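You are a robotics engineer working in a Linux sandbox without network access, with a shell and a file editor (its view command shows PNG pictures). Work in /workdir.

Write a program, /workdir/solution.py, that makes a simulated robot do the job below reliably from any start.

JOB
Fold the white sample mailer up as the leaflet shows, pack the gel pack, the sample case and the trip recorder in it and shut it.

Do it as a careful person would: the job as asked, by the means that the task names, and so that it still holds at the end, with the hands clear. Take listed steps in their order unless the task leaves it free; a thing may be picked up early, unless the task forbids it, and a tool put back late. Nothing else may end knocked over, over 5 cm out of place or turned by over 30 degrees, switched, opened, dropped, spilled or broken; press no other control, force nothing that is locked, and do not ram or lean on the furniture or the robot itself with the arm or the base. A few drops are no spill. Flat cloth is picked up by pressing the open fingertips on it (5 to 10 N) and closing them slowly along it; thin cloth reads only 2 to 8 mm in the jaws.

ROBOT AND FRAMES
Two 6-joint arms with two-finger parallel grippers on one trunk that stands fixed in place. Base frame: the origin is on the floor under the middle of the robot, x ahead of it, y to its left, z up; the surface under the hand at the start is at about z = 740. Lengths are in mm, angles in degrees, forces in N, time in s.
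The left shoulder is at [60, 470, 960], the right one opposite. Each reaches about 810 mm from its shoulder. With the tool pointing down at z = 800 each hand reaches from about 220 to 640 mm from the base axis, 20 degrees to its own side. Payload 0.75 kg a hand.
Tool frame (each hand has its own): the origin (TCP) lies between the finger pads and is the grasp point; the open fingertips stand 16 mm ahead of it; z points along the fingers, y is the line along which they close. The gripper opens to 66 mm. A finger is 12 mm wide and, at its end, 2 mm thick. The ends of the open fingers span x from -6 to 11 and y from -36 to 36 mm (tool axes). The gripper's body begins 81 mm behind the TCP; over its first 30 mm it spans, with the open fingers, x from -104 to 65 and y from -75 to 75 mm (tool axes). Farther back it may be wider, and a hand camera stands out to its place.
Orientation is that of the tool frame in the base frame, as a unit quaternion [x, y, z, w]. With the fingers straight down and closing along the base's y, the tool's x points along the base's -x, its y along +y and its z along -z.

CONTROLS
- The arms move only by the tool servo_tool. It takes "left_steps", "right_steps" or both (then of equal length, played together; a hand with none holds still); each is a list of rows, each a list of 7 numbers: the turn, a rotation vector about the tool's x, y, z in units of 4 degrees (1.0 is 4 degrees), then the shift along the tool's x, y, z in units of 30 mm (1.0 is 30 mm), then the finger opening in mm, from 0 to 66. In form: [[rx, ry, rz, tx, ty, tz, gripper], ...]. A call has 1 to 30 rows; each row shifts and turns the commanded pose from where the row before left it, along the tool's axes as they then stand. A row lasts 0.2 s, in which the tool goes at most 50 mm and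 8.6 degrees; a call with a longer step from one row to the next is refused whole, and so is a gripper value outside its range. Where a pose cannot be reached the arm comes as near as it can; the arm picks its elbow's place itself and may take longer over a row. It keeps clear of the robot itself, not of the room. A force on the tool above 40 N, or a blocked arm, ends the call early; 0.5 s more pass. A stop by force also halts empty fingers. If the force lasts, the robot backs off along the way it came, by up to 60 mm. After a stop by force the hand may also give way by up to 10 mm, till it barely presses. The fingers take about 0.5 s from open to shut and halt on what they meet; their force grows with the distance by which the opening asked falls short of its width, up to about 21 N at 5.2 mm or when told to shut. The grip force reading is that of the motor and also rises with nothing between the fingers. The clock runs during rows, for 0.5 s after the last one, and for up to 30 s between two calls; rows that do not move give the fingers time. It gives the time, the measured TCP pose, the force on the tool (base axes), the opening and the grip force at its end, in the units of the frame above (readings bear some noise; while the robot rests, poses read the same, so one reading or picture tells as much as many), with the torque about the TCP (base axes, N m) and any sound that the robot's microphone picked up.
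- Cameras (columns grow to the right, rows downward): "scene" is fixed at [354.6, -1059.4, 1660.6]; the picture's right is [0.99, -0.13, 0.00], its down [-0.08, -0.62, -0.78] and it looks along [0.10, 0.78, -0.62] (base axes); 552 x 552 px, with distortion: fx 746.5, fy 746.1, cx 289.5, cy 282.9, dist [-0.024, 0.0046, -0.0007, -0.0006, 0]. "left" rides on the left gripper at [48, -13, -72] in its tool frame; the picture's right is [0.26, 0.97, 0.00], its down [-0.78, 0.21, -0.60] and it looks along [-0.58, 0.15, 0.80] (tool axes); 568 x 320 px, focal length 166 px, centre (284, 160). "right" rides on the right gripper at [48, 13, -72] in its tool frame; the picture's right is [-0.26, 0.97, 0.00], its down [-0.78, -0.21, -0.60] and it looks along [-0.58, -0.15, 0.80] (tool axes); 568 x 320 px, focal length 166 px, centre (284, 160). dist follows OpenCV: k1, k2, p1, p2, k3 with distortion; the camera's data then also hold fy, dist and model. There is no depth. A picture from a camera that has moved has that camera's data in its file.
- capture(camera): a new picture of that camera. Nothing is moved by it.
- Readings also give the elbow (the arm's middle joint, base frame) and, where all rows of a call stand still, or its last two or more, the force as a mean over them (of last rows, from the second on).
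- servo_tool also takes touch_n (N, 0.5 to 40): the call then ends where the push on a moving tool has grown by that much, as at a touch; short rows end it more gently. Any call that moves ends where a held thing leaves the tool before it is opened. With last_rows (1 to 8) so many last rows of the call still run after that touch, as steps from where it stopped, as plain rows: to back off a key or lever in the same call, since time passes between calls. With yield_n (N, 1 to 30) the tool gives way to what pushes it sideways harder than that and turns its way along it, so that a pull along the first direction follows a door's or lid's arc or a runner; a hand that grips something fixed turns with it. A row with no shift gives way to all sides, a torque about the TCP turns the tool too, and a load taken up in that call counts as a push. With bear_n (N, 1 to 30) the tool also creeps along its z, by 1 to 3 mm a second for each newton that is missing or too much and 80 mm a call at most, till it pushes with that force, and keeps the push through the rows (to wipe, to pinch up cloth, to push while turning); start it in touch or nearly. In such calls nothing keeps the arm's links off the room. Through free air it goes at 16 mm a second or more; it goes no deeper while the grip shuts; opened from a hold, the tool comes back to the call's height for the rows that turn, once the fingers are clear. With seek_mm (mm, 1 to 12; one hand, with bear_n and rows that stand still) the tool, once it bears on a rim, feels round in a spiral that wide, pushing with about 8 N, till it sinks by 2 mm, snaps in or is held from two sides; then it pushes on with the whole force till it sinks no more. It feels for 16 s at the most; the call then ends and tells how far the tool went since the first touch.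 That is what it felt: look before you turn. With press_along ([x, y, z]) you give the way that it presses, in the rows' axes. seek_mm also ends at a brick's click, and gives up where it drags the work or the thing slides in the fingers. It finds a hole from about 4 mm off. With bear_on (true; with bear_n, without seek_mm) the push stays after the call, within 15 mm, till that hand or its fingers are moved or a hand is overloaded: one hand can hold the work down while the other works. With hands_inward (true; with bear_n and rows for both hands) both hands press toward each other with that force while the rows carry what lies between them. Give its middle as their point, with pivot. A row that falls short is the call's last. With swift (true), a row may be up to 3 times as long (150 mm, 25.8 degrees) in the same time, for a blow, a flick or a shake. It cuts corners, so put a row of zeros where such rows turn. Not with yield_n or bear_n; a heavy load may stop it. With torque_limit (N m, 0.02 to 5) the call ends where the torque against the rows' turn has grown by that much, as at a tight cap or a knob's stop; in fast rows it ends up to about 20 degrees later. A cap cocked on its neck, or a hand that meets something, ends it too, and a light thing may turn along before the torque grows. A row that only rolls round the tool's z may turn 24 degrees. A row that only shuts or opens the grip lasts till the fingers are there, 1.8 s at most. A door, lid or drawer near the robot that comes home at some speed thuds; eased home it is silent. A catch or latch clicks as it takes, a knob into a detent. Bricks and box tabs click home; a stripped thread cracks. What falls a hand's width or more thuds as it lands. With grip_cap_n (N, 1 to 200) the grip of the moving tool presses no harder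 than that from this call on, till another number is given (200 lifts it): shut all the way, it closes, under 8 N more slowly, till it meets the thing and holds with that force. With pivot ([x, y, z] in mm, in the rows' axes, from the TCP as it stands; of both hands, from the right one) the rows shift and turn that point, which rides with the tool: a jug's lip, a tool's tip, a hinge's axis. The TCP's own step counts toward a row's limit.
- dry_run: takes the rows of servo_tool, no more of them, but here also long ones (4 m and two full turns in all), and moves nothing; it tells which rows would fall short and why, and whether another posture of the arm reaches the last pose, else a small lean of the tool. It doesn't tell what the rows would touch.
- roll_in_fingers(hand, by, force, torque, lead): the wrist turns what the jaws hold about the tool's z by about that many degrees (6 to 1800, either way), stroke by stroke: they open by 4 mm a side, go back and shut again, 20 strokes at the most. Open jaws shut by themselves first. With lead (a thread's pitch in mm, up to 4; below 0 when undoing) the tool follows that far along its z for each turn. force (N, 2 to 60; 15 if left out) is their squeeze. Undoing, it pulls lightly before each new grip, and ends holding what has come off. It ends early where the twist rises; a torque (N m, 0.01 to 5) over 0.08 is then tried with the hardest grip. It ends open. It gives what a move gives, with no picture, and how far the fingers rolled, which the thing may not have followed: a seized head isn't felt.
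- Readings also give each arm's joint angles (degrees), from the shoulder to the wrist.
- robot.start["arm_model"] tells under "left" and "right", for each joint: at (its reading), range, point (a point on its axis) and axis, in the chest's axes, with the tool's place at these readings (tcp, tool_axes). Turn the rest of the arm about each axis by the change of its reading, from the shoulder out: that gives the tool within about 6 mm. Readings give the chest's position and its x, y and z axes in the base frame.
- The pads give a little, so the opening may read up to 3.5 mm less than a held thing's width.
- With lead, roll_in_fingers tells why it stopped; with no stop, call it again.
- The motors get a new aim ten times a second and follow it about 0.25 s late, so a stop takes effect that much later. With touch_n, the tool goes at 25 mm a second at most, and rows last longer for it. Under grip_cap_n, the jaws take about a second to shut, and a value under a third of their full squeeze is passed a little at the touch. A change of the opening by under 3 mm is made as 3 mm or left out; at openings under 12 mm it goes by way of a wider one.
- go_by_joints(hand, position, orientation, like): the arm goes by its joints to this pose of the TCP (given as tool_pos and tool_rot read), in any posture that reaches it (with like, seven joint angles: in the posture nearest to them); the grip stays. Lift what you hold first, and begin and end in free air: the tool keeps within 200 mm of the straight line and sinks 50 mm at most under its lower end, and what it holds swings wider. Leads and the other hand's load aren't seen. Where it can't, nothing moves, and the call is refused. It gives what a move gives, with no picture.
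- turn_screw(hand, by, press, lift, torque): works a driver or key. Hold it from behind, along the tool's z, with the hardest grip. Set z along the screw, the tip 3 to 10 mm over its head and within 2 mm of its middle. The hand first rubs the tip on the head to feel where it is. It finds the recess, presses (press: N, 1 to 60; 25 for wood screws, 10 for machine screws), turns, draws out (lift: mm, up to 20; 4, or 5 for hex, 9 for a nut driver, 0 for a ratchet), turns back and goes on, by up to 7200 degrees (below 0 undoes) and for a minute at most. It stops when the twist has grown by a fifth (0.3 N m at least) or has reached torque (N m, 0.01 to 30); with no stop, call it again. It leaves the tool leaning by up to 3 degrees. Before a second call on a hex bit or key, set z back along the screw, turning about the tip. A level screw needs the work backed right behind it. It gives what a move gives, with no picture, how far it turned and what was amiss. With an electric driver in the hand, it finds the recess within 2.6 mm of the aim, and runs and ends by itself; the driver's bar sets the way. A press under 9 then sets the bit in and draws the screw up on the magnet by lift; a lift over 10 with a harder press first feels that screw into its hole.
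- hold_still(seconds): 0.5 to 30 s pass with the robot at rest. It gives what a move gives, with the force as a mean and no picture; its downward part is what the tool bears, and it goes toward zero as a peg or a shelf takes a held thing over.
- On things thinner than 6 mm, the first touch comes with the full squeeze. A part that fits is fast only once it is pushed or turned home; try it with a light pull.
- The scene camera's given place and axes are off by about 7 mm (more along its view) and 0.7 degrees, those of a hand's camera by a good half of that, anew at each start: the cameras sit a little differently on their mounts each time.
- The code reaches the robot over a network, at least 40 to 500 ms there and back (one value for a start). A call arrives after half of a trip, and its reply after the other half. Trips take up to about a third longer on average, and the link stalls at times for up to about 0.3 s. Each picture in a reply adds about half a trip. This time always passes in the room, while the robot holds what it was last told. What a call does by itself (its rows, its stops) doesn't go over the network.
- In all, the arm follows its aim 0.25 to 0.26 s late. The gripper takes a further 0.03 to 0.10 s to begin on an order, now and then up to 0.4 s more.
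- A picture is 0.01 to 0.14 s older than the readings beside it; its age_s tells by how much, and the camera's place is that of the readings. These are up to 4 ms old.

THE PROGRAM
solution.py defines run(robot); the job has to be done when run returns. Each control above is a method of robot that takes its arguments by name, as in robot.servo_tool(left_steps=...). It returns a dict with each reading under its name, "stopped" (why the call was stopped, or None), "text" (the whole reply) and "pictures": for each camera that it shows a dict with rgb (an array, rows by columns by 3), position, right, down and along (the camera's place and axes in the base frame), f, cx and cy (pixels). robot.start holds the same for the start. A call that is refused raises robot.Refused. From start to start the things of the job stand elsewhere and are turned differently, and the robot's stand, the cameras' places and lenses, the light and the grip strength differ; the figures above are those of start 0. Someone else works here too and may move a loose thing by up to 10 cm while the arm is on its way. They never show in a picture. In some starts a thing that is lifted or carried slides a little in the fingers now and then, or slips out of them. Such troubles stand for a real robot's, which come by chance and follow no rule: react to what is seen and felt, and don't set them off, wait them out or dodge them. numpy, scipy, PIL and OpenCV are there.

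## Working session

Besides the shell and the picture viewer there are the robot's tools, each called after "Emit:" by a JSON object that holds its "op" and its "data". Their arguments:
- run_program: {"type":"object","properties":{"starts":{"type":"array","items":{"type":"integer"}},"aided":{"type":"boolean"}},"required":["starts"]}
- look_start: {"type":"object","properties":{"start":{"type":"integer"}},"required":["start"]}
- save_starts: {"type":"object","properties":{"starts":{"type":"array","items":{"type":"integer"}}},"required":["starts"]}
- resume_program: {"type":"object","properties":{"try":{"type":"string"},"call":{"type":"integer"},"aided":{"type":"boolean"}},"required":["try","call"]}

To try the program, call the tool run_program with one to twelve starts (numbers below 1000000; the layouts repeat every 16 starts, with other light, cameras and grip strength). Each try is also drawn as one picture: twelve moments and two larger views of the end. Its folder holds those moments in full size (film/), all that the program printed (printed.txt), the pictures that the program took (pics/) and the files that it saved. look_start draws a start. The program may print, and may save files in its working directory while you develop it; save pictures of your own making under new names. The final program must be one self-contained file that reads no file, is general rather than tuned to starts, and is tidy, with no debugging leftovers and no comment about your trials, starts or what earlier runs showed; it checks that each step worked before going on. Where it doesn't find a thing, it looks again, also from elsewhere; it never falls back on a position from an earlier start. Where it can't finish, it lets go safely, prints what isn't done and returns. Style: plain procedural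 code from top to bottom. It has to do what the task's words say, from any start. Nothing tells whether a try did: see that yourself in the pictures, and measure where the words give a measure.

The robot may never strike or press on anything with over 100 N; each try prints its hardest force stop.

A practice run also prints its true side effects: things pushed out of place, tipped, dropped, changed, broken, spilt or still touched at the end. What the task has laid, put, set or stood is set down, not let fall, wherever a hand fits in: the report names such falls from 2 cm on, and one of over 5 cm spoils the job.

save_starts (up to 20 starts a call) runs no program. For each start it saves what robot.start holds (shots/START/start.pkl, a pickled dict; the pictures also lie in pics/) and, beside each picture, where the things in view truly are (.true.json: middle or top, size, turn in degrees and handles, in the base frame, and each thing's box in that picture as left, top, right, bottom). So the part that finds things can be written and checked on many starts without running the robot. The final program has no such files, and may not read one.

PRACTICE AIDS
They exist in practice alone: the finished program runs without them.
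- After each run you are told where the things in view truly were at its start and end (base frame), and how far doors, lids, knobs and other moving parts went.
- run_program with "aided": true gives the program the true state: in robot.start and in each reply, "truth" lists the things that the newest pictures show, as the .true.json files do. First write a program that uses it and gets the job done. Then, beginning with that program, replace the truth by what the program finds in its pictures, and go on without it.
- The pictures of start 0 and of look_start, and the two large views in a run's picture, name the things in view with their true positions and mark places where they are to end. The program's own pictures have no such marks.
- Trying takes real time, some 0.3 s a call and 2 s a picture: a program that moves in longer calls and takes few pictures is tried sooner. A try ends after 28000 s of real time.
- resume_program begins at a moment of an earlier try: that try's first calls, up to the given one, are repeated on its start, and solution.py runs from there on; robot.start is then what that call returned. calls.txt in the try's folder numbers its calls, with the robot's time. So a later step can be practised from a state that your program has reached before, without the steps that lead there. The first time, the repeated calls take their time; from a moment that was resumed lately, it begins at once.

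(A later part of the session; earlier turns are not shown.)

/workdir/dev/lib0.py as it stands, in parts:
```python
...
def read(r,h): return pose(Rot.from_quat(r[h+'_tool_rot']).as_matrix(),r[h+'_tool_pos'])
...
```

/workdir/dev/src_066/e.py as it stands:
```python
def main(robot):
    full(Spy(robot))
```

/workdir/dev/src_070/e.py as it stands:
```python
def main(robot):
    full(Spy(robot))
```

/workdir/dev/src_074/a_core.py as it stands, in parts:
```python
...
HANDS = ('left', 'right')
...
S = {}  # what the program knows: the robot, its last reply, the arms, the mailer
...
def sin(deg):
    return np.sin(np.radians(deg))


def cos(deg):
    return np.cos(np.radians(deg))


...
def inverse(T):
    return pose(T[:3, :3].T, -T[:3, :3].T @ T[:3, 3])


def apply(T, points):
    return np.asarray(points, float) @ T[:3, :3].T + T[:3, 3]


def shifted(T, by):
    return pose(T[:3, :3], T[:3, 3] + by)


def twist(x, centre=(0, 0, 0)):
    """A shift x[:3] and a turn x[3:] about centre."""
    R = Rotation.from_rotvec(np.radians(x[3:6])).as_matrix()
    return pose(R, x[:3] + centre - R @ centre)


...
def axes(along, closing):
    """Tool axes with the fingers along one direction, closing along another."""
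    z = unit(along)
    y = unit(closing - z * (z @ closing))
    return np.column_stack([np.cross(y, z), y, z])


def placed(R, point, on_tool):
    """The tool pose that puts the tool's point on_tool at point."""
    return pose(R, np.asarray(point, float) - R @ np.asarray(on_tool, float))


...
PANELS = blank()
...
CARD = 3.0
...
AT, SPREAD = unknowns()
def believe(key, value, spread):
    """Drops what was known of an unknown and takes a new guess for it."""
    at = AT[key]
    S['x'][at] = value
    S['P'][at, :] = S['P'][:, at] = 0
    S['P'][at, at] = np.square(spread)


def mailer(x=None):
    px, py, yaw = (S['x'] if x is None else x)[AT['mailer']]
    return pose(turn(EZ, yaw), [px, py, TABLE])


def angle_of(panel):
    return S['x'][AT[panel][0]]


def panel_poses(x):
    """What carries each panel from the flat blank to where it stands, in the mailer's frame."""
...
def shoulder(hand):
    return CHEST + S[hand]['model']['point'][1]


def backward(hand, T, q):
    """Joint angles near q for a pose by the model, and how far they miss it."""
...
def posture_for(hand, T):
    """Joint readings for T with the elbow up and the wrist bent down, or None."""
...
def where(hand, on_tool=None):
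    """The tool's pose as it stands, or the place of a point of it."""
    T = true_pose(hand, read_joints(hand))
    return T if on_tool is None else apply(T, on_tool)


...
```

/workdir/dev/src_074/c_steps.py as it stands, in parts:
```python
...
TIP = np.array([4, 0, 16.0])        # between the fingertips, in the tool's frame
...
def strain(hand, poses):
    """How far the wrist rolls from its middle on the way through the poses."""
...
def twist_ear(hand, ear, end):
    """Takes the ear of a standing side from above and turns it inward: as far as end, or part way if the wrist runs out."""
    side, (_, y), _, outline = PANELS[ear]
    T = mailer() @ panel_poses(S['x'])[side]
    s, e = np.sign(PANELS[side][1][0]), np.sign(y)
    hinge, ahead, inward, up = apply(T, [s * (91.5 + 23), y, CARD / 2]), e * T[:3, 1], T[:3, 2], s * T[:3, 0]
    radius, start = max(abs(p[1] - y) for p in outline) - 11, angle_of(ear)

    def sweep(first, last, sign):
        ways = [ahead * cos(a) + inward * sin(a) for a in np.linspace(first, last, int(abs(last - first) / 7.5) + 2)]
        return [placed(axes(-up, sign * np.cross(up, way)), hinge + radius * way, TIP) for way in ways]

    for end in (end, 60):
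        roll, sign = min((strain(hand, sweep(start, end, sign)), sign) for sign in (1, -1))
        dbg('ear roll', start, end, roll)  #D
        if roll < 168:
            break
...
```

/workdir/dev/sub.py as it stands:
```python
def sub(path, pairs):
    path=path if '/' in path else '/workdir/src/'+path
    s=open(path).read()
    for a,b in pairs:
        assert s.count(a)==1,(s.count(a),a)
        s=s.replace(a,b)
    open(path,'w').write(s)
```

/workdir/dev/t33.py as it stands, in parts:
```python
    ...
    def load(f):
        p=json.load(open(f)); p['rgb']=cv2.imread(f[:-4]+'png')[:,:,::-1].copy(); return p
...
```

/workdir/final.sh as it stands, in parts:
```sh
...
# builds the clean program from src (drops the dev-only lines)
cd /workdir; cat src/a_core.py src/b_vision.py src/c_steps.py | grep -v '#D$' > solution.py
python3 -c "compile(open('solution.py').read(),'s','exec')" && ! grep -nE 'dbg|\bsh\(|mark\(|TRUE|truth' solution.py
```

```bash
cd /workdir && cat src/z_dev.py src/e.py; cat dev/ld.py; cat dev/mock.py; ls runs | tail -30; ls runs/074_start112; cat runs/074_start112/printed.txt
```

```text
# ---- dev only
import pickle, time, glob, os
np.set_printoptions(precision=1,suppress=True,linewidth=200)
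LOG=[]; LAST={}; DBG=[]; TRUE={}; MOCK=False; CHEAT=False
def dbg(*a): DBG.append(' '.join(str(b) for b in a))
def say(*a): dbg(*a); print(*a)
class Spy:
    def __init__(s,robot,n=0): s.r=robot; s.n=n; s.start=robot.start; s.Refused=robot.Refused; s.tag=''; s.note(robot.start)
    def note(s,r):
        for t in r.get('truth') or []: TRUE[t['name']]=dict(t,n=s.n)
        if r.get('truth'): TRUE['_']=r['truth']
    def __getattr__(s,k):
        f=getattr(s.r,k)
        def g(**kw):
            s.n+=1; r=f(**kw); s.note(r)
            if r.get('stopped'): say(s.n,'STOP',r['stopped'][:90],who())
            odd=[x for x in (r.get('text') or '').split('\n') if x.strip() and x.split(':')[0] not in r and k!='capture']
            if odd and not r.get('stopped'): dbg(s.n,'TEXT',' / '.join(odd)[:300],who())
            if r.get('heard'): say(s.n,'HEARD',repr(r['heard']),who())
            if k=='capture':
                c=kw['camera']
                LOG.append(dict(cam=c,tag=who(),pic=r['pictures'][c],truth=r.get('truth'),angles=tangles(),B=trueB(),r={a:b for a,b in S['reply'].items() if a not in('pictures','truth')},n=s.n,S=state()))
            return r
        return g
def who():
    import inspect
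    names=[f.function for f in inspect.stack(0)]
    return '<'.join([n for n in names[:names.index('main') if 'main' in names else None] if n not in('who','g','play','drive','follow','work','braced','take','<lambda>','dsurvey','steps')][:3])
def state():
    import copy
    return copy.deepcopy({k:v for k,v in S.items() if k not in('robot','reply')})
def savelog(): pickle.dump(LOG,open('log.pkl','wb')); open('dbg.txt','w').write('\n'.join(DBG)+'\n')
def snap(c): return S['robot'].capture(camera=c)['pictures'][c]
def mark(name):
    pickle.dump((S['robot'].n,state(),dict(TRUE)),open('mark_%s.pkl'%name,'wb')); dbg('MARK',name,S['robot'].n,'t=%d'%S['reply']['time_s']); MARKS.append('%s:%d'%(name,S['robot'].n))
MARKS=[]
def restore(robot,path):
    n,st,*t=pickle.load(open(path,'rb')); S.update(things={},clicks=0,room=700); S.update(st); TRUE.update(*t); S.update(robot=Spy(robot,n),reply=robot.start); [S[h].setdefault('taken',None) for h in HANDS]
SHORT={'left side':'sL','right side':'sR','left front ear':'feL','right front ear':'feR','left back ear':'beL','right back ear':'beR','front wall':'front','wall top':'top','inner wall':'inner','back wall':'back','lid':'lid','left lid wing':'wL','right lid wing':'wR','lid flap':'flap'}
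LONG={v:k.replace('lid wing','wing').replace('lid flap','flap') for k,v in SHORT.items()}
def tangles(): return {SHORT[n[20:]]:t['now'] for n,t in TRUE.items() if 'now' in t}
def tbox():
    t=TRUE.get('white sample mailer')
    return t and (t['centre'],t['yaw'],t['tilt'])
def trueB():
    T={t['name'][20:]:t for t in TRUE.get('_',[]) if t['name'].startswith('white')}
    m=TRUE.get('white sample mailer')
    if m is None: return None
    a=np.radians(m['yaw']); B=pose(turn(EZ,m['yaw']),[*m['centre'][:2],740])
    piv={'back wall':(0,56.6),'front wall':(0,-56.6),'left side':(-91.5,0),'right side':(91.5,0)}; A=tangles()
    if abs(A.get('lid',9))+abs(A.get('back',9))<3: piv['lid flap']=(0,202.7); piv['lid']=(0,99.7);piv['left lid wing']=(-87,151.4);piv['right lid wing']=(87,151.4)
    A=[piv[k] for k in piv if k in T]; Bq=[T[k]['pivot'][:2] for k in piv if k in T]
    if len(A)>1:
        A=np.array(A,float);Bq=np.array(Bq,float); a0=A-A.mean(0); b0=Bq-Bq.mean(0)
        num=(a0[:,0]*b0[:,1]-a0[:,1]*b0[:,0]).sum()+8000*np.sin(a); den=(a0*b0).sum()+8000*np.cos(a); a=np.arctan2(num,den)
        B[:3,:3]=turn(EZ,np.degrees(a)); B[:2,3]=Bq.mean(0)-B[:2,:2]@A.mean(0)
    return B
def sh(h,on=(0,0,16),tag='',B=None):
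    B=mailer() if B is None else B; r=S['reply']; I=inverse(B)
    on=np.array(on,float); f=lambda v:' '.join('%.1f'%a for a in v); t=tbox(); A=tangles()
    ch={k:v for k,v in A.items() if abs(v-LAST.get(k,0))>0.9}; LAST.update(ch)
    dbg(S['robot'].n,tag,h[0],'w',f(apply(I@aim(h),on)),'| at',f(apply(I,where(h,on))),'| F',' '.join('%d'%a for a in I[:3,:3]@np.array(r[h+'_wrist_force'])),'g%.1f'%r[h+'_grip_force'],'|',t and '%d %d %d t%d'%(*t[0][:2],t[1],t[2]),' '.join('%s=%.1f'%kv for kv in ch.items()))
def cheat():
    B=trueB(); believe('mailer',[*B[:2,3],heading(B[:3,0])],[1,1,0.5])
    for k,v in tangles().items(): believe(LONG[k],v,2 if abs(v)>2 else .1)
def errors():
    B=trueB()
    if B is None: return 'est %s %s'%(S['x'][AT['mailer']],{k:round(angle_of(n)) for k,n in LONG.items() if abs(angle_of(n))>2})
    d=difference(B,mailer())
    return 'err %.1f %.1f %.1f '%(d[0],d[1],d[5])+' '.join('%s %d/%d'%(k,angle_of(LONG[k]),v) for k,v in tangles().items() if abs(angle_of(LONG[k])-v)>2.5)
_survey=survey; _locate=locate; _spot=spot_thing
def survey(hand,*panels,**kw):
    n=len(LOG)
    try: _survey(hand,*panels,**kw)
    finally:
        for l in LOG[n:]: l['panels']=panels
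        dbg(S['robot'].n,'survey',hand[0],*panels,errors())
def locate(view,far=(),panels=(),least=0.3):
    ok=_locate(view,far,panels,least)
    if not ok or far or 'calibrate' in who(): dbg(S['robot'].n,'locate',view['camera'],far,ok,view['res'],errors())
    return ok
def spot_thing(view,name):
    P=_spot(view,name); t=TRUE.get(name)
    dbg(S['robot'].n,'spot',view['camera'],name,'q%.2f'%view['res'],None if P is None else (P[:2,3],round(heading(P[:3,0]))),t and (t['centre'],t['yaw']+90,t['tilt']))
    return P
STEPS=[('cal',calibrate),('clear',clear_table),('sides',fold_sides),('ears',fold_ears),('flap',fold_wings_and_flap),('rolled',fold_front),('open',lambda:attempt(raise_back,'left')),
       ('gel',lambda:attempt(pack,'gel pack')),('sample',lambda:attempt(pack,'sample case')),('trip',lambda:attempt(pack,'trip recorder')),('shut',lambda:attempt(shut,'left'))]
full=run
def steps(after=None,last='shut'):
    names=[n for n,_ in STEPS]
    for n,f in STEPS[names.index(after)+1 if after else 0:names.index(last)+1]:
        f(); mark(n)
def run(robot):
    try: main(robot)
    except Exception as e:
        import traceback; say('EXC',repr(e),[(f.name,f.lineno) for f in traceback.extract_tb(e.__traceback__)][2:])
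    finally: savelog(); print(*MARKS)
def tr(tag):
    snap('scene'); B=trueB()
    print(tag,tbox(),{k:v for k,v in tangles().items() if k in('back','lid','flap','wL','wR')},*['%s %s t%d'%(n[:4],apply(inverse(B),TRUE[n]['centre']).round().astype(int),TRUE[n]['tilt']) for n in THINGS if n in TRUE])
def main(robot):
    restore(robot,'/workdir/runs/070_start100/mark_trip.pkl')
    for h in HANDS: S[h].update(command=read_pose(h),q=read_joints(h),trips=0,force=np.zeros(3),gap=66)
    tr('start')
    for h in HANDS: print(h,apply(inverse(trueB()),where(h,TIP)),S['reply'][h+'_finger_gap'])
    snap('left'); snap('right')
for f in ('a_core','b_vision','c_steps','z_dev'): exec(compile(open(f'/workdir/src/{f}.py').read(),f,'exec'))
def fresh(k):
    class R: start=pickle.load(open(f'/workdir/shots/{k%16}/start.pkl','rb'))
    begin(R); return R.start
def rundir(n,k=None): return sorted(glob.glob('/workdir/runs/%03d_start%s'%(n,'*' if k is None else k)))[0]
def logof(n,k=None): return pickle.load(open(rundir(n,k)+'/log.pkl','rb'))
def enter(l):
    import copy
    S.update(copy.deepcopy(l['S'])); S['reply']=l['r']; return view_of(l['cam'],l['pic'])
def grid(ims,cols,name='/workdir/v/a.png'):
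    ims=list(ims)
    while len(ims)%cols: ims.append(ims[0]*0)
    cv2.imwrite(name,np.vstack([np.hstack(ims[i:i+cols]) for i in range(0,len(ims),cols)]))
def bright(v,sc=1):
    im=(255*(v['rgb'][:,:,::-1]/255.)**0.8).astype(np.uint8)
    return cv2.resize(im,None,fx=sc,fy=sc,interpolation=cv2.INTER_CUBIC)
def overlay(v,sc=1,x=None,crop=None):
    x=S['x'] if x is None else x; im=bright(v,sc)
    mis,_=match_edges(v,x,2,~family([])); shown,good,px=v['dbg']; r=np.full(len(px),9.); 
    if good.any(): r[good]=abs(mis(x))
    for u,s,e in zip(px,shown,r):
        if s: cv2.circle(im,tuple(int(a) for a in ((u+.5)*sc-.5)*4),int(2+1*sc),(0,200,0) if e<.8 else (0,0,255),-1,cv2.LINE_AA,2)
    return im
def label(im,t): cv2.putText(im,t,(4,14),0,.45,(0,255,255),1,cv2.LINE_AA); return im
"""kinematic mock: python3 dev/mock.py [start]; prints hand-hand clearance and lowest body point"""
import sys,pickle,json,copy,os,numpy as np
from scipy.spatial import cKDTree
G={}; exec(open('/workdir/solution.py').read(),G)
k=int(sys.argv[1]) if len(sys.argv)>1 else 1
def box(x,y,z,s=12):
    g=[np.linspace(a,b,int((b-a)/s)+2) for a,b in (x,y,z)]
    return np.stack(np.meshgrid(*g),-1).reshape(-1,3)
def cloud(h,gap):
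    sy=-13 if h=='left' else 13
    body=[box((-32,32),(-76,76),(-100,-72)),box((-38,25),(-30,30),(-215,-100)),box((-122,-40),(-24,24),(-138,-104)),box((32,67),(sy-13,sy+13),(-90,-62))]
    f=[]
    for s in(1,-1):
        for z in np.arange(16,-72,-6):
            t=min((16-z)/56,1)
            for x in np.linspace(-1-24*t,9+21*t,4):
                for y in (8*t,2+25*t): f.append((x,s*(gap/2+y),z))
    return np.vstack(body),np.array(f)
class Mock:
    class Refused(Exception): pass
    def __init__(s):
        s.start=pickle.load(open(f'/workdir/shots/{k}/start.pkl','rb'))
        t=json.load(open(f'/workdir/shots/{k}/pics/000_scene.true.json')); s.start['truth']=t['things'] if isinstance(t,dict) else t
        s.r=copy.deepcopy(s.start); s.T={h:G['pose'](G['Rotation'].from_quat(s.r[h+'_tool_rot']).as_matrix(),s.r[h+'_tool_pos']) for h in('left','right')}; s.n=0
    def put(s,h,T,q=None):
        J=np.array(s.r[h+'_joint angles']); s.T[h]=T
        J[G['JOINTS']],e=G['backward'](h,T,J[G['JOINTS']] if q is None else q)
        s.r[h+'_joint angles']=list(J); s.r[h+'_tool_pos']=list(T[:3,3]); s.r[h+'_tool_rot']=list(G['Rotation'].from_matrix(T[:3,:3]).as_quat())
    def servo_tool(s,**kw):
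        n=max(len(kw.get(h+'_steps',[])) for h in s.T); assert n<=30; near=999; low=999; far=0; pitch=99; s.n+=1
        for i in range(n):
            P={}
            for h in s.T:
                rows=kw.get(h+'_steps')
                if rows:
                    r=np.array(rows[i]); assert np.linalg.norm(r[:3])*4<=8.6 and np.linalg.norm(r[3:6])*30<=50 and 0<=r[6]<=66,r
                    s.put(h,s.T[h]@G['twist'](np.r_[r[3:6]*30,r[:3]*4])); s.r[h+'_finger_gap']=r[6]; pitch=min(pitch,s.r[h+'_joint angles'][5])
        if pitch<12: print('   !! call',G['S']['robot'].n,'pitch %d'%pitch)
        s.r['time_s']+=0.2*n+0.5
        return copy.copy(s.r)
    def hold_still(s,seconds): return copy.copy(s.r)
    def capture(s,camera): return {'pictures':{camera:s.start['pictures'][camera]},'truth':s.start['truth']}
os.makedirs('/tmp/mock',exist_ok=True); os.chdir('/tmp/mock')
_loc=G['locate']; _res=G['restore']
G['locate']=lambda *a,**k: True; G['shows_contents']=lambda v:False
TH={}
for f in __import__('glob').glob(f'/workdir/shots/{k}/pics/000_*.true.json'):
    t=json.load(open(f)); TH.update({a['name']:a for a in (t['things'] if isinstance(t,dict) else t)})
TH.setdefault('trip recorder',dict(centre=[450,-300],yaw=0))
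def spot(v,n):
    P=G['S']['things'].get(n); t=TH[n]
    return P if P is not None else G['pose'](G['turn']([0,0,1],t['yaw']+90),[*t['centre'][:2],740])
G['spot_thing']=spot; G['holds']=lambda h,n:True; G['grip_as_seen']=lambda h,n,g:g
_bel=G['believe']
def believe(key,v,s):
    if key=='mailer' and list(v)==[400,0,0]: m=TH['white sample mailer']; v=[*m['centre'][:2],m['yaw']]
    if key in('left side','right side') and v==86:
        for e in(' front ear',' back ear'): _bel(key[:-5]+e,-25,1)
    _bel(key,v,s)
G['believe']=believe
_pt=G['press_tabs_home']
def pt(h): G['S']['clicks']=2; _pt(h)
G['press_tabs_home']=pt; G['find_fingers']=lambda v:0; G['view_of']=lambda c,p:{}
def restore(robot,path):
    _res(robot,path); S=G['S']
    for h in robot.T: robot.put(h,S[h]['command'],S[h]['q']); robot.r[h+'_finger_gap']=S[h]['gap']
    S['reply']=copy.copy(robot.r)
_tb=G['take_bearings']; G['take_bearings']=lambda h:None
G['leaflet_foot']=lambda v:[714,648,624,678,650,660,642,660,720,663,625,696,633,663,762,660][k%16]
_bc=G['break_crease']
def bc(*a): _bc(*a); return True
G['break_crease']=bc
G['restore']=restore; G['sh']=lambda *a,**k:None; G['cheat']=lambda:None; G['MOCK']=True
class Any(dict):
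    def get(s,k,d=None): return 90
    def __missing__(s,k): return 90

_drive=G['drive']; SEEN={}
def card():
    out=[]
    for n,T in G['panel_poses'](G['S']['x']).items():
        o=np.array(G['PANELS'][n][3],float); g=np.stack(np.meshgrid(*[np.linspace(a,b,int((b-a)/5)+2) for a,b in zip(o.min(0)+.1,o.max(0)-.1)]),-1).reshape(-1,2)
        g=g[G['inside'](g,o)]; out.append(G['apply'](G['mailer']()@T,np.c_[g,np.full(len(g),1.5)]))
    return cKDTree(np.vstack(out))
def drive(plans,rest=2,lead=1):
    S=G['S']; near=low=999; far=0; plat=999; tree=card(); bc=fc=999; who=sys._getframe(1).f_code.co_name
    for i in range(max(map(len,plans.values()))):
        P={}
        for h in G['HANDS']:
            q,_,gap=plans[h][min(i,len(plans[h])-1)] if h in plans else (S[h]['q'],0,S[h]['gap'])
            b,f=cloud(h,gap); P[h]=G['apply'](G['true_pose'](h,q),np.vstack([b,f])); low=min(low,P[h][:len(b),2].min()-740); far=max(far,(P[h][:,0]-0.45*(P[h][:,2]-740)).max())
            if h in plans:
                d=tree.query(P[h])[0]; bc=min(bc,d[:len(b)].min()); fc=min(fc,d[len(b):].min())
            plat=min(plat,np.maximum(P[h][:,0]-180,P[h][:,2]-850).min())
        near=min(near,cKDTree(P['left']).query(P['right'])[0].min())
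    W=G['who']().replace('drive<','')
    if os.environ.get('CMD') and any(np.linalg.norm(p[-1][1][:2])>3 for p in plans.values()):
        n2=999
        for i in range(max(map(len,plans.values()))):
            P={}
            for h in G['HANDS']:
                q,f,gap=plans[h][min(i,len(plans[h])-1)] if h in plans else (S[h]['q'],0,S[h]['gap'])
                if h in plans and np.linalg.norm(f*[1,1,0])>0 and f[2]>-15: q=q+G['give'](h,q,f)
                P[h]=G['apply'](G['true_pose'](h,q),np.vstack(cloud(h,gap)))
            n2=min(n2,cKDTree(P['left']).query(P['right'])[0].min())
        if n2<25: print('   cmd',S['robot'].n+1,W,'hands %d -> %d'%(near,n2))
    if 'shut' in W and 'survey' not in W: bc=fc=99
    if (near<20 or low<25 or far>G['S']['room'] or plat<12 or bc<10 or (who=='travel' and fc<15)) and (near<16 or SEEN.setdefault(W.split('<')[-1]+str(G['S']['robot'].n//12),[G['S']['robot'].n])[0]==G['S']['robot'].n): print('   !! call',S['robot'].n+1,G['who']().replace('drive<',''),'hands %d low %d leaflet %d platform %d body-card %d fingers-card %d'%(near,low,far,plat,bc,fc))
    ok=_drive(plans,rest,lead); r=S['reply']
    for h in G['HANDS']:
        T=G['forward'](h,S[h]['q'])[0]; r[h+'_tool_pos']=list(T[:3,3]); r[h+'_tool_rot']=list(G['Rotation'].from_matrix(T[:3,:3]).as_quat())
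    return ok
G['drive']=drive
m=Mock(); G['run'](m); print('time',round(m.r['time_s']),'calls',m.n)
069_start101
069_start102
069_start103
069_start105
069_start108
069_start109
069_start110
069_start96
069_start97
069_start98
069_start99
070_start100
070_start102
070_start103
070_start104
070_start110
070_start116
070_start97
070_start98
071_start100
072_start100
073_start100
074_start112
074_start114
074_start116
074_start119
074_start120
074_start122
074_start123
074_start127
calls.txt
film
film.png
pics
printed.txt
solution.py
Trouble: the right hand does not reach [496. -64. 781.].
Trouble: the right hand does not reach [497. -64. 781.].
Trouble: the right hand does not reach [495. -63. 781.].
Given up because the right hand does not reach [495. -63. 781.]. Not done: fold the mailer, pack the gel pack, pack the sample case, pack the trip recorder, shut the mailer.
```

```bash
cd /workdir && cat > dev/t40.py <<'EOF'
exec(open('/workdir/dev/ld.py').read())
n,st,*t=pickle.load(open('/workdir/runs/070_start103/mark_sides.pkl','rb')); S.update(st)
def test(hand,ear,px,py,yaw,sideang,start,end=146,verbose=True):
    believe('mailer',[px,py,yaw],[1,1,1]); side,(_,y),_,outline=PANELS[ear]; believe(side,sideang,1)
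    T = mailer() @ panel_poses(S['x'])[side]
    s, e = np.sign(PANELS[side][1][0]), np.sign(y)
    hinge, ahead, inward, up = apply(T, [s * (91.5 + 23), y, CARD / 2]), e * T[:3, 1], T[:3, 2], s * T[:3, 0]
    radius = max(abs(p[1] - y) for p in outline) - 11
    def sweep(first, last, sign):
        ways = [ahead * cos(a) + inward * sin(a) for a in np.linspace(first, last, int(abs(last - first) / 7.5) + 2)]
        return [placed(axes(-up, sign * np.cross(up, way)), hinge + radius * way, TIP) for way in ways]
    for sign in (1,-1):
        P=sweep(start,end,sign); q=posture_for(hand,P[0]); print(hand,ear,'sign',sign,'strain',strain(hand,P))
        if q is None: print('  none at first', np.linalg.norm(P[0][:3,3]-200*P[0][:3,2]-shoulder(hand))); continue
        for T_ in P[::2]:
            stand, offsets, rest = (S['x'][AT[hand, part]] for part in ('stand', 'joints', 'rest'))
            q2, miss = backward(hand, inverse(twist(stand, shoulder(hand))) @ T_ @ inverse(twist(rest)), q + offsets); q=q2-offsets
            print('  ',T_[:3,3].round(),q.round(),round(miss,1),round(np.linalg.norm(T_[:3,3]-200*T_[:3,2]-shoulder(hand))))
test('right','right back ear',416,11,-89,86.9,-12.9)
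test('left','left back ear',398,-5,-90,91,-28)
print(S['left']['model'])
EOF
python3 dev/t40.py
```

```text
right right back ear sign 1 strain 999
   [512. -90. 780.] [40. 61. 43.  2. 73. 51.] 0.0 584
   [513. -80. 781.] [40. 64. 37.  2. 76. 38.] 0.0 591
   [511. -69. 781.] [41. 67. 31.  2. 79. 24.] 0.0 597
   [507. -60. 782.] [42. 69. 27.  2. 81. 11.] 0.0 600
   [500. -51. 782.] [43. 69. 26.  2. 82. -3.] 0.0 601
   [492. -45. 782.] [ 44.  68.  29.   2.  80. -16.] 0.0 599
   [482. -41. 783.] [ 45.  66.  33.   2.  78. -30.] 0.0 595
   [472. -40. 783.] [ 46.  63.  39.   2.  75. -43.] 0.0 588
   [461. -41. 783.] [ 47.  60.  45.   2.  72. -57.] 0.0 580
   [451. -44. 782.] [ 47.  57.  50.   2.  69. -71.] 0.0 571
   [442. -51. 782.] [ 47.  54.  56.   2.  67. -86.] 0.0 560
   [436. -59. 782.] [  47.   52.   61.    2.   64. -100.] 0.0 550
right right back ear sign -1 strain 999
   [504. -89. 780.] [  40.   60.   46.    2.   72. -128.] 0.0 579
   [505. -80. 780.] [  41.   62.   42.    2.   74. -142.] 0.0 585
   [504. -72. 781.] [  42.   63.   38.    2.   75. -156.] 0.0 590
   [500. -64. 781.] [  42.   64.   36.    2.   76. -169.] 0.0 592
   [495. -57. 782.] [  43.   64.   36.    2.   77. -183.] 0.0 593
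   [488. -52. 782.] [  44.   64.   37.    2.   76. -196.] 0.0 591
   [480. -49. 782.] [  45.   62.   40.    2.   75. -210.] 0.0 588
   [471. -48. 782.] [  45.   60.   44.    2.   73. -224.] 0.0 583
   [463. -48. 782.] [  46.   58.   48.    2.   71. -238.] 0.0 576
   [455. -52. 782.] [  46.   56.   52.    2.   68. -252.] 0.0 568
   [448. -57. 782.] [  46.   54.   57.    2.   66. -267.] 0.0 560
   [442. -63. 781.] [  46.   52.   61.    2.   64. -281.] 0.0 551
left left back ear sign 1 strain 999
   [489. 106. 781.] [41. 57. 50. -4. 75. 70.] 0.0 565
   [492.  96. 781.] [42. 60. 45. -4. 78. 55.] 0.0 575
   [493.  85. 780.] [42. 63. 39. -4. 81. 42.] 0.0 582
   [492.  75. 780.] [43. 66. 34. -4. 83. 28.] 0.0 588
   [488.  65. 780.] [44. 68. 30. -4. 85. 14.] 0.0 592
   [481.  56. 780.] [45. 69. 28. -4. 86.  1.] 0.0 593
   [473.  50. 780.] [ 46.  68.  30.  -4.  85. -13.] 0.0 592
   [463.  45. 780.] [ 47.  66.  34.  -4.  84. -26.] 0.0 588
   [453.  44. 780.] [ 48.  63.  39.  -4.  81. -40.] 0.0 583
   [442.  45. 780.] [ 49.  61.  44.  -4.  78. -53.] 0.0 575
   [432.  48. 780.] [ 49.  58.  50.  -4.  75. -67.] 0.0 565
   [423.  54. 780.] [ 50.  55.  56.  -4.  72. -81.] 0.0 555
   [416.  62. 780.] [ 50.  52.  61.  -4.  70. -96.] 0.0 545
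left left back ear sign -1 strain 999
   [481. 102. 781.] [  42.   57.   52.   -4.   74. -110.] 0.0 562
   [485.  94. 781.] [  42.   59.   48.   -4.   76. -124.] 0.0 570
   [485.  85. 780.] [  43.   61.   44.   -4.   78. -138.] 0.0 576
   [484.  77. 780.] [  44.   63.   40.   -4.   80. -152.] 0.0 581
   [481.  69. 780.] [  44.   64.   38.   -4.   81. -165.] 0.0 584
   [476.  62. 780.] [  45.   64.   37.   -4.   82. -179.] 0.0 585
   [469.  57. 780.] [  46.   64.   38.   -4.   81. -193.] 0.0 584
   [461.  53. 780.] [  47.   63.   40.   -4.   80. -206.] 0.0 581
   [452.  52. 780.] [  48.   61.   44.   -4.   78. -220.] 0.0 577
   [444.  52. 780.] [  48.   59.   48.   -4.   76. -234.] 0.0 570
   [436.  55. 780.] [  49.   57.   52.   -4.   74. -248.] 0.0 563
   [429.  60. 780.] [  49.   55.   56.   -4.   72. -262.] 0.0 554
   [423.  67. 780.] [  49.   53.   60.   -4.   70. -277.] 0.0 546
{'at': [53.5, 23.83, 0.0, 64.88, 0.09, 92.39, 53.18], 'range': [[-175.0, 175.0], [-104.0, 70.0], [0.0, 0.0], [2.0, 178.0], [-175.0, 175.0], [-105.0, 126.0], [-175.0, 175.0]], 'point': [[60.0, 470.0, -48.1], [60.0, 470.0, 0.0], [60.0, 470.0, 0.0], [164.5, 328.8, 250.4], [283.4, 168.1, 254.9], [342.9, 87.7, 257.2], [341.6, 89.2, 152.4]], 'axis': [[0.0, 0.0, -1.0], [0.8038, 0.5949, 0.0], [0.0, 0.0, 0.0], [0.8038, 0.5949, 0.0], [-0.5947, 0.8036, -0.0226], [0.8038, 0.5948, -0.0015], [0.0126, -0.0145, 0.9998]], 'slides': [False, False, False, False, False, False, False], 'tcp': [340.5, 90.6, 57.4], 'tool_axes': [[-0.9999, 0.0047, 0.0119], [0.0049, 0.9999, 0.0144], [-0.0118, 0.0145, -0.9998]]}
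```

```bash
cd /workdir && cat > dev/t41.py <<'EOF'
exec(open('/workdir/dev/ld.py').read())
import itertools,collections
rng=np.random.default_rng(0)
sts=[pickle.load(open(f,'rb'))[1] for f in glob.glob('/workdir/runs/070_start*/mark_sides.pkl')]
def test(hand,ear,px,py,yaw,sideang,start,lean,end=146):
    believe('mailer',[px,py,yaw],[1,1,1]); side,(_,y),_,outline=PANELS[ear]; believe(side,sideang,1)
    T = mailer() @ panel_poses(S['x'])[side]
    s, e = np.sign(PANELS[side][1][0]), np.sign(y)
    hinge, ahead, inward, up = apply(T, [s * (91.5 + 23), y, CARD / 2]), e * T[:3, 1], T[:3, 2], s * T[:3, 0]
    radius = max(abs(p[1] - y) for p in outline) - 11
    def sweep(first, last, sign):
        ways = [ahead * cos(a) + inward * sin(a) for a in np.linspace(first, last, int(abs(last - first) / 15) + 2)]
        return [placed(axes(way*sin(lean)-up*cos(lean), sign * np.cross(up, way)), hinge + radius * way, TIP) for way in ways]
    return min(strain(hand,[shifted(sweep(start,end,sign)[0],50*up)]+sweep(start,end,sign)) for sign in (1,-1))
res=collections.defaultdict(list)
for i in range(60):
    S.update(sts[i%len(sts)])
    px,py,yaw,sa,st=rng.uniform(352,425),rng.uniform(-22,22),rng.uniform(-98,-82),rng.uniform(81,97),rng.choice([rng.uniform(-35,0),rng.uniform(-35,65)])
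    for hand in HANDS:
        for e in (' front ear',' back ear'):
            r=[test(hand,hand+e,px,py,yaw,sa,st,lean,154) for lean in (0,8,14)]
            res[hand+e].append(r)
            if min(r[:2])>165: print(hand+e,np.round([px,py,yaw,sa,st]),np.round(r))
for k,v in res.items(): v=np.array(v); print(k,(v>168).mean(0),np.where(v<999,v,0).max(0))
EOF
time python3 dev/t41.py
```

```text
right back ear [425.  21. -87.  91.   4.] [999. 999. 115.]
left back ear [423. -21. -84.  97. -20.] [999. 999. 113.]
right front ear [421. -16. -84.  82. -22.] [168. 170. 999.]
right front ear [389.  -7. -82.  86. -29.] [165. 167. 168.]
left front ear [388.  11. -95.  87. -33.] [167. 169. 170.]
right back ear [422.  13. -90.  94. -14.] [999. 999. 111.]
left front ear [0. 0. 0.] [166.8 168.8 169.7]
left back ear [0.2 0.  0. ] [123.  130.7 135.1]
right front ear [0.  0.  0.1] [167.7 169.7 168.4]
right back ear [0.2 0.  0. ] [122.1 128.3 132.7]
real	0m18.529s
user	0m18.497s
sys	0m0.061s
```

```bash
cd /workdir && cat dev/sub.py && python3 - <<'EOF'
exec(open('dev/sub.py').read())
sub('c_steps.py',[("""    radius, start = max(abs(p[1] - y) for p in outline) - 11, angle_of(ear)
""","""    radius, start = max(abs(p[1] - y) for p in outline) - 11, angle_of(ear)
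    lean = np.interp(np.linalg.norm((hinge - shoulder(hand))[:2]), [530, 575], [0, 14])
"""),
("return [placed(axes(-up, sign * np.cross(up, way)), hinge + radius * way, TIP) for way in ways]",
 "return [placed(axes(way * sin(lean) - up * cos(lean), sign * np.cross(up, way)), hinge + radius * way, TIP) for way in ways]")])
EOF
sed -i 's/r=\[test(hand,hand+e,px,py,yaw,sa,st,lean,154) for lean in (0,8,14)\]/r=[test(hand,hand+e,px,py,yaw,sa,st,None,154)]/; s/    def sweep(first, last, sign):/    lean = np.interp(np.linalg.norm((hinge - shoulder(hand))[:2]), [530, 575], [0, 14])\n    def sweep(first, last, sign):/; s/range(60)/range(300)/' dev/t41.py && python3 dev/t41.py
```

```text
def sub(path, pairs):
    path=path if '/' in path else '/workdir/src/'+path
    s=open(path).read()
    for a,b in pairs:
        assert s.count(a)==1,(s.count(a),a)
        s=s.replace(a,b)
    open(path,'w').write(s)
right front ear [421. -16. -84.  82. -22.] [168.]
right front ear [389.  -7. -82.  86. -29.] [165.]
left front ear [388.  11. -95.  87. -33.] [167.]
left front ear [416.  19. -94.  81. -18.] [165.]
right front ear [416.   4. -85.  84. -24.] [166.]
right front ear [422.  -2. -83.  81. -33.] [999]
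right front ear [378. -21. -83.  85. -26.] [165.]
left front ear [385.   4. -98.  86. -35.] [999]
left front ear [415. -19. -92.  84. -34.] [168.]
right front ear [415. -19. -92.  84. -34.] [166.]
left front ear [373.  12. -98.  83. -26.] [167.]
right front ear [387. -17. -89.  83. -30.] [165.]
left front ear [415.  11. -95.  82. -29.] [999]
right front ear [376.  -7. -83.  84. -32.] [999]
left front ear [409.  -1. -95.  85. -34.] [999]
left front ear [400.   1. -91.  87. -34.] [167.]
right front ear [379. -14. -87.  81. -34.] [999]
left front ear [356. -12. -97.  83. -31.] [167.]
left front ear [390. -12. -95.  87. -34.] [999]
right front ear [418. -22. -82.  83. -27.] [169.]
left front ear [407.   1. -98.  85. -28.] [169.]
left front ear [415.   9. -96.  83. -29.] [999]
left back ear [419. -15. -95.  94.  21.] [999]
left front ear [397.   4. -92.  81. -19.] [166.]
right front ear [394. -19. -82.  83. -32.] [999]
left front ear [374.  -1. -94.  81. -28.] [166.]
right front ear [415.  10. -86.  87. -33.] [167.]
left front ear [0.] [169.1]
left back ear [0.] [138.5]
right front ear [0.] [168.6]
right back ear [0.] [130.5]
```

```bash
cd /workdir && ls start0/pics v | head -40; ls runs/070_start100; grep MARK runs/070_start100/dbg.txt runs/070_start98/dbg.txt runs/070_start97/dbg.txt
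```

```text
start0/pics:
000_left.json
000_left.png
000_right.json
000_right.png
000_scene.json
000_scene.png

v:
a.png
m0.png
m1.png
m2.png
m3.png
t.png
calls.txt
dbg.txt
film
film.png
log.pkl
mark_cal.pkl
mark_clear.pkl
mark_down.pkl
mark_ears.pkl
mark_flap.pkl
mark_front.pkl
mark_gel.pkl
mark_laid.pkl
mark_open.pkl
mark_rolled.pkl
mark_sample.pkl
mark_shut.pkl
mark_sides.pkl
mark_trip.pkl
mark_wings.pkl
pics
printed.txt
solution.py
runs/070_start100/dbg.txt:MARK cal 19 t=59
runs/070_start100/dbg.txt:MARK clear 77 t=174
runs/070_start100/dbg.txt:MARK laid 103 t=251
runs/070_start100/dbg.txt:MARK sides 162 t=412
runs/070_start100/dbg.txt:MARK ears 222 t=603
runs/070_start100/dbg.txt:MARK wings 275 t=747
runs/070_start100/dbg.txt:MARK flap 307 t=836
runs/070_start100/dbg.txt:MARK front 328 t=892
runs/070_start100/dbg.txt:MARK down 342 t=920
runs/070_start100/dbg.txt:MARK rolled 362 t=959
runs/070_start100/dbg.txt:MARK open 387 t=1025
runs/070_start100/dbg.txt:MARK gel 408 t=1071
runs/070_start100/dbg.txt:MARK sample 429 t=1115
runs/070_start100/dbg.txt:MARK trip 449 t=1154
runs/070_start100/dbg.txt:MARK shut 480 t=1225
runs/070_start98/dbg.txt:MARK cal 19 t=61
runs/070_start98/dbg.txt:MARK clear 74 t=170
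runs/070_start98/dbg.txt:MARK laid 116 t=306
runs/070_start98/dbg.txt:MARK sides 161 t=437
runs/070_start98/dbg.txt:MARK ears 221 t=633
runs/070_start98/dbg.txt:MARK wings 280 t=793
runs/070_start98/dbg.txt:MARK flap 318 t=897
runs/070_start98/dbg.txt:MARK front 339 t=955
runs/070_start98/dbg.txt:MARK down 353 t=984
runs/070_start98/dbg.txt:MARK rolled 373 t=1024
runs/070_start98/dbg.txt:MARK open 398 t=1095
runs/070_start98/dbg.txt:MARK gel 419 t=1143
runs/070_start98/dbg.txt:MARK sample 440 t=1188
runs/070_start98/dbg.txt:MARK trip 460 t=1228
runs/070_start98/dbg.txt:MARK shut 491 t=1300
runs/070_start97/dbg.txt:MARK cal 19 t=62
runs/070_start97/dbg.txt:MARK clear 74 t=173
runs/070_start97/dbg.txt:MARK laid 92 t=227
runs/070_start97/dbg.txt:MARK sides 144 t=378
runs/070_start97/dbg.txt:MARK ears 204 t=579
runs/070_start97/dbg.txt:MARK wings 265 t=748
runs/070_start97/dbg.txt:MARK flap 304 t=861
runs/070_start97/dbg.txt:MARK front 325 t=920
runs/070_start97/dbg.txt:MARK down 339 t=950
runs/070_start97/dbg.txt:MARK rolled 359 t=992
runs/070_start97/dbg.txt:MARK open 384 t=1064
runs/070_start97/dbg.txt:MARK gel 405 t=1115
runs/070_start97/dbg.txt:MARK sample 426 t=1161
runs/070_start97/dbg.txt:MARK trip 446 t=1203
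runs/070_start97/dbg.txt:MARK shut 477 t=1277
```

```bash
cd /workdir && sed -i 's/\[530, 575\], \[0, 14\]/[525, 580], [0, 17]/' src/c_steps.py dev/t41.py && python3 dev/t41.py | grep -E 'back'; ls runs/070_start100/film runs/070_start100/pics | head -40
```

```text
left back ear [417. -10. -98.  93.  31.] [999]
left back ear [425. -20. -96.  89. -10.] [999]
left back ear [419. -15. -95.  94.  21.] [999]
left back ear [0.] [139.1]
right back ear [0.] [131.5]
runs/070_start100/film:
00_0s.png
01_47s.png
02_89s.png
03_133s.png
04_195s.png
05_278s.png
06_435s.png
07_603s.png
08_747s.png
09_878s.png
10_1090s.png
11_1225s.png

runs/070_start100/pics:
000_left.json
000_left.png
000_right.json
000_right.png
000_scene.json
000_scene.png
004_left.json
004_left.png
007_left.json
007_left.png
009_left.json
009_left.png
012_left.json
012_left.png
016_right.json
016_right.png
019_right.json
019_right.png
022_right.json
022_right.png
025_right.json
025_right.png
028_scene.json
028_scene.png
031_left.json
```

View /workdir/start0/pics/000_scene.png

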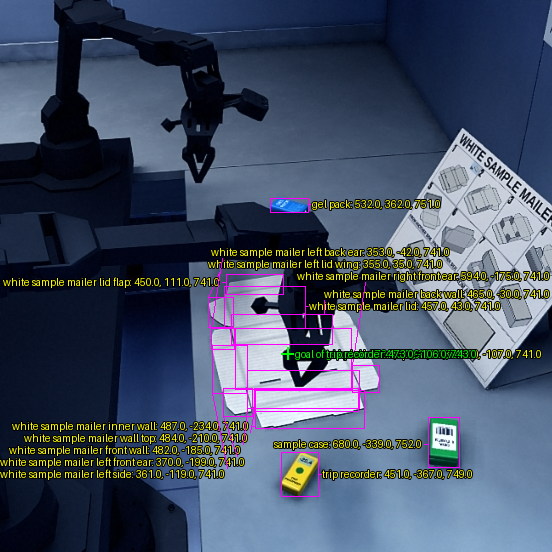

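```bash
cd /workdir && sed -i 's/\[525, 580\], \[0, 17\]/[525, 595], [0, 25]/' src/c_steps.py dev/t41.py && python3 dev/t41.py | grep -E 'back'; grep -n "wing" runs/070_start100/dbg.txt | head; sed -n '/MARK rolled/,/MARK open/p' runs/070_start100/dbg.txt | cut -c1-220
```

```text
right back ear [425.  21. -87.  91.   4.] [999]
right back ear [422.  10. -82.  90.  49.] [999]
right back ear [423.  17. -83.  91. -17.] [999]
left back ear [417. -10. -98.  93.  31.] [999]
left back ear [425. -20. -96.  89. -10.] [999]
left back ear [419. -15. -95.  94.  21.] [999]
left back ear [0.] [139.9]
right back ear [0.] [132.3]
108:237 survey l left wing err -4.1 -1.8 -0.6 wL 0/3
111:244 survey l left wing err -4.7 -2.0 -0.9 
116:252 survey l left wing err -5.4 -2.3 -1.0 
121:265 survey r right wing err -6.5 -3.6 -0.3 
127:274 survey r right wing err -5.7 -3.6 -0.2 
128:MARK wings 275 t=747
MARK rolled 362 t=959
365 survey r err -3.5 3.9 0.1 flap 57/53
368 pinch 8.6 r w -0.0 -53.1 25.5 | at 0.3 -53.1 26.0 | F 3 4 0 g28.3 | 425 -52 -1 t0 
370 survey l err -4.6 4.9 -0.2 inner 89/92 flap 56/53
373 grip l w -84.9 150.0 17.4 | at -83.6 151.3 18.5 | F 0 0 0 g28.0 | 426 -53 -1 t0 
374 raised l w -84.9 104.5 83.2 | at -83.7 114.3 78.5 | F -11 18 1 g28.0 | 426 -53 -1 t1 front=90.5 inner=92.4 lid=11.7
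376 off l w -79.1 144.3 109.2 | at -79.3 152.7 95.6 | F 0 0 -2 g0.1 | 426 -53 -1 t0 front=89.5 lid=5.7
   miss left [-0.4 16.5 14.2  4.6  0.4 -0.4]
378 behind l w -0.0 196.6 15.4 | at 0.1 198.4 12.0 | F -3 0 0 g21.7 | 426 -53 -1 t0 flap=48.3
379 lid 90 10 l w 0.0 44.1 132.9 | at -5.6 46.7 129.8 | F -10 9 2 g22.3 | 423 -46 -1 t1 front=90.4 lid=18.7
381 lid 45 0 l w -0.0 154.5 94.5 | at -0.2 157.9 92.2 | F 1 0 4 g22.0 | 423 -46 0 t1 front=89.4 lid=7.7
   miss left [ 6.3  4.8  1.9  0.  -0.6 -0.3]
384 survey l back wall err -2.2 2.3 -0.3 inner 89/92 beR 82/86 flap 56/48 lid 5/7 beL 82/86
MARK open 387 t=1025
```

View /workdir/runs/070_start100/film/10_1090s.png

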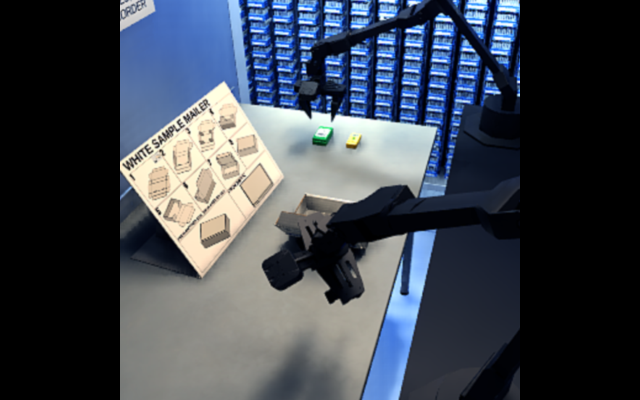

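```bash
cd /workdir && cat > dev/t42.py <<'EOF'
exec(open('/workdir/dev/ld.py').read())
n,st,*t=pickle.load(open('/workdir/runs/070_start103/mark_sides.pkl','rb')); S.update(st)
def test(hand,ear,px,py,yaw,sideang,start,end=154):
    believe('mailer',[px,py,yaw],[1,1,1]); side,(_,y),_,outline=PANELS[ear]; believe(side,sideang,1)
    T = mailer() @ panel_poses(S['x'])[side]
    s, e = np.sign(PANELS[side][1][0]), np.sign(y)
    hinge, ahead, inward, up = apply(T, [s * (91.5 + 23), y, CARD / 2]), e * T[:3, 1], T[:3, 2], s * T[:3, 0]
    radius = max(abs(p[1] - y) for p in outline) - 11
    for lean in (0,6,10,14,18,25):
        ways = [ahead * cos(a) + inward * sin(a) for a in np.linspace(start, end, 12)]
        P=[placed(axes(way*sin(lean)-up*cos(lean), np.cross(up, way)), hinge + radius * way, TIP) for way in ways]
        q=np.array([40,60,45,0,70,50.]); out=[]
        for T_ in P:
            q, miss = backward(hand, T_, q); out.append(round(q[1]) if miss<.5 else -1)
        print(lean,out)
test('right','right back ear',425,21,-87,91,4)
test('left','left back ear',417,-10,-98,93,31)
test('right','right back ear',416,11,-89,87,-13)
test('right','right back ear',400,0,-90,87,-13)
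EOF
python3 dev/t42.py; grep -h "MARK sides" -B3 runs/070_start*/dbg.txt | grep -E "\| [0-9]+ -?[0-9]+ -" | tail -8 | cut -c1-200
```

```text
0 [-1, -1, -1, -1, -1, -1, -1, -1, 84, 89, 93, 96]
6 [71, 74, 78, -1, 75, 72, 70, 67, 65, 63, 62, 60]
10 [64, 65, 65, 65, 65, 64, 64, 64, 63, 63, 63, 62]
14 [60, 60, 60, 60, 60, 60, 61, 61, 62, 63, 64, 65]
18 [57, 56, 56, 56, 56, 57, 58, 59, 61, 63, 65, 68]
25 [54, 52, 51, 51, 52, 53, 55, 57, 60, 64, 69, -1]
0 [-1, -1, -1, -1, -1, -1, -1, 70, 65, 62, 59, 57]
6 [-1, -1, 77, 73, 71, 69, 67, 65, 64, 62, 61, 60]
10 [65, 65, 65, 65, 64, 64, 64, 63, 63, 63, 62, 62]
14 [60, 60, 60, 60, 60, 61, 61, 62, 63, 63, 64, 65]
18 [56, 56, 56, 57, 57, 58, 60, 61, 63, 64, 67, 69]
25 [51, 51, 52, 52, 54, 55, 57, 60, 63, 67, 72, -1]
0 [62, 65, 67, 69, 69, 68, 65, 62, 59, 56, 53, 51]
6 [57, 58, 59, 60, 60, 59, 59, 57, 56, 55, 54, 53]
10 [55, 55, 56, 56, 56, 56, 55, 55, 55, 55, 54, 54]
14 [53, 53, 53, 52, 52, 53, 53, 53, 54, 55, 55, 56]
18 [52, 51, 50, 50, 50, 50, 51, 52, 53, 55, 56, 58]
25 [50, 48, 47, 47, 47, 47, 48, 50, 53, 55, 58, 62]
0 [55, 57, 59, 60, 60, 59, 58, 56, 53, 51, 49, 47]
6 [52, 53, 53, 54, 54, 54, 53, 52, 51, 50, 49, 48]
10 [50, 50, 51, 51, 51, 51, 51, 50, 50, 50, 50, 49]
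14 [49, 49, 48, 48, 48, 48, 48, 49, 49, 50, 50, 51]
18 [48, 47, 46, 46, 46, 46, 47, 48, 49, 50, 51, 53]
25 [47, 45, 44, 43, 43, 44, 45, 46, 48, 51, 53, 56]
187 held r w -28.8 -0.0 18.3 | at -29.5 -2.2 19.1 | F 7 -3 11 g0.0 | 406 3 -91 t0 sR=147.8 beR=-33.3 feR=-33.3
188 off r w 123.5 4.0 84.0 | at 124.7 5.7 83.7 | F 0 1 -1 g0.1 | 406 3 -91 t0 sR=86.9 beR=-15.5 feR=-15.5
161 held r w -28.8 -0.0 18.3 | at -30.2 0.2 19.0 | F 9 -6 11 g0.1 | 373 -6 -90 t0 beR=-28.2 feR=-28.3 sR=146.7
162 off r w 123.5 4.0 84.0 | at 125.2 4.4 82.5 | F -1 2 -1 g0.0 | 374 -6 -90 t0 beR=-12.7 feR=-12.6 sR=86.2
140 held r w -28.8 -0.0 18.3 | at -30.5 -0.7 18.7 | F 6 -3 9 g0.1 | 403 4 -89 t0 beR=-27.9 sR=146.2 feR=-27.9
141 off r w 123.5 4.0 84.0 | at 123.7 3.8 81.3 | F -1 5 -3 g0.1 | 403 4 -89 t0 beR=-12.3 sR=85.7 feR=-12.4
157 held r w -28.8 -0.0 18.3 | at -29.3 -1.1 19.0 | F 7 -4 11 g0.0 | 387 -1 -91 t0 sR=145.6 feR=-26.6 beR=-26.5
158 off r w 123.5 4.0 84.0 | at 123.6 3.7 83.3 | F -1 0 -1 g0.1 | 387 -1 -91 t0 sR=85.6 feR=-11.2 beR=-11.2
```

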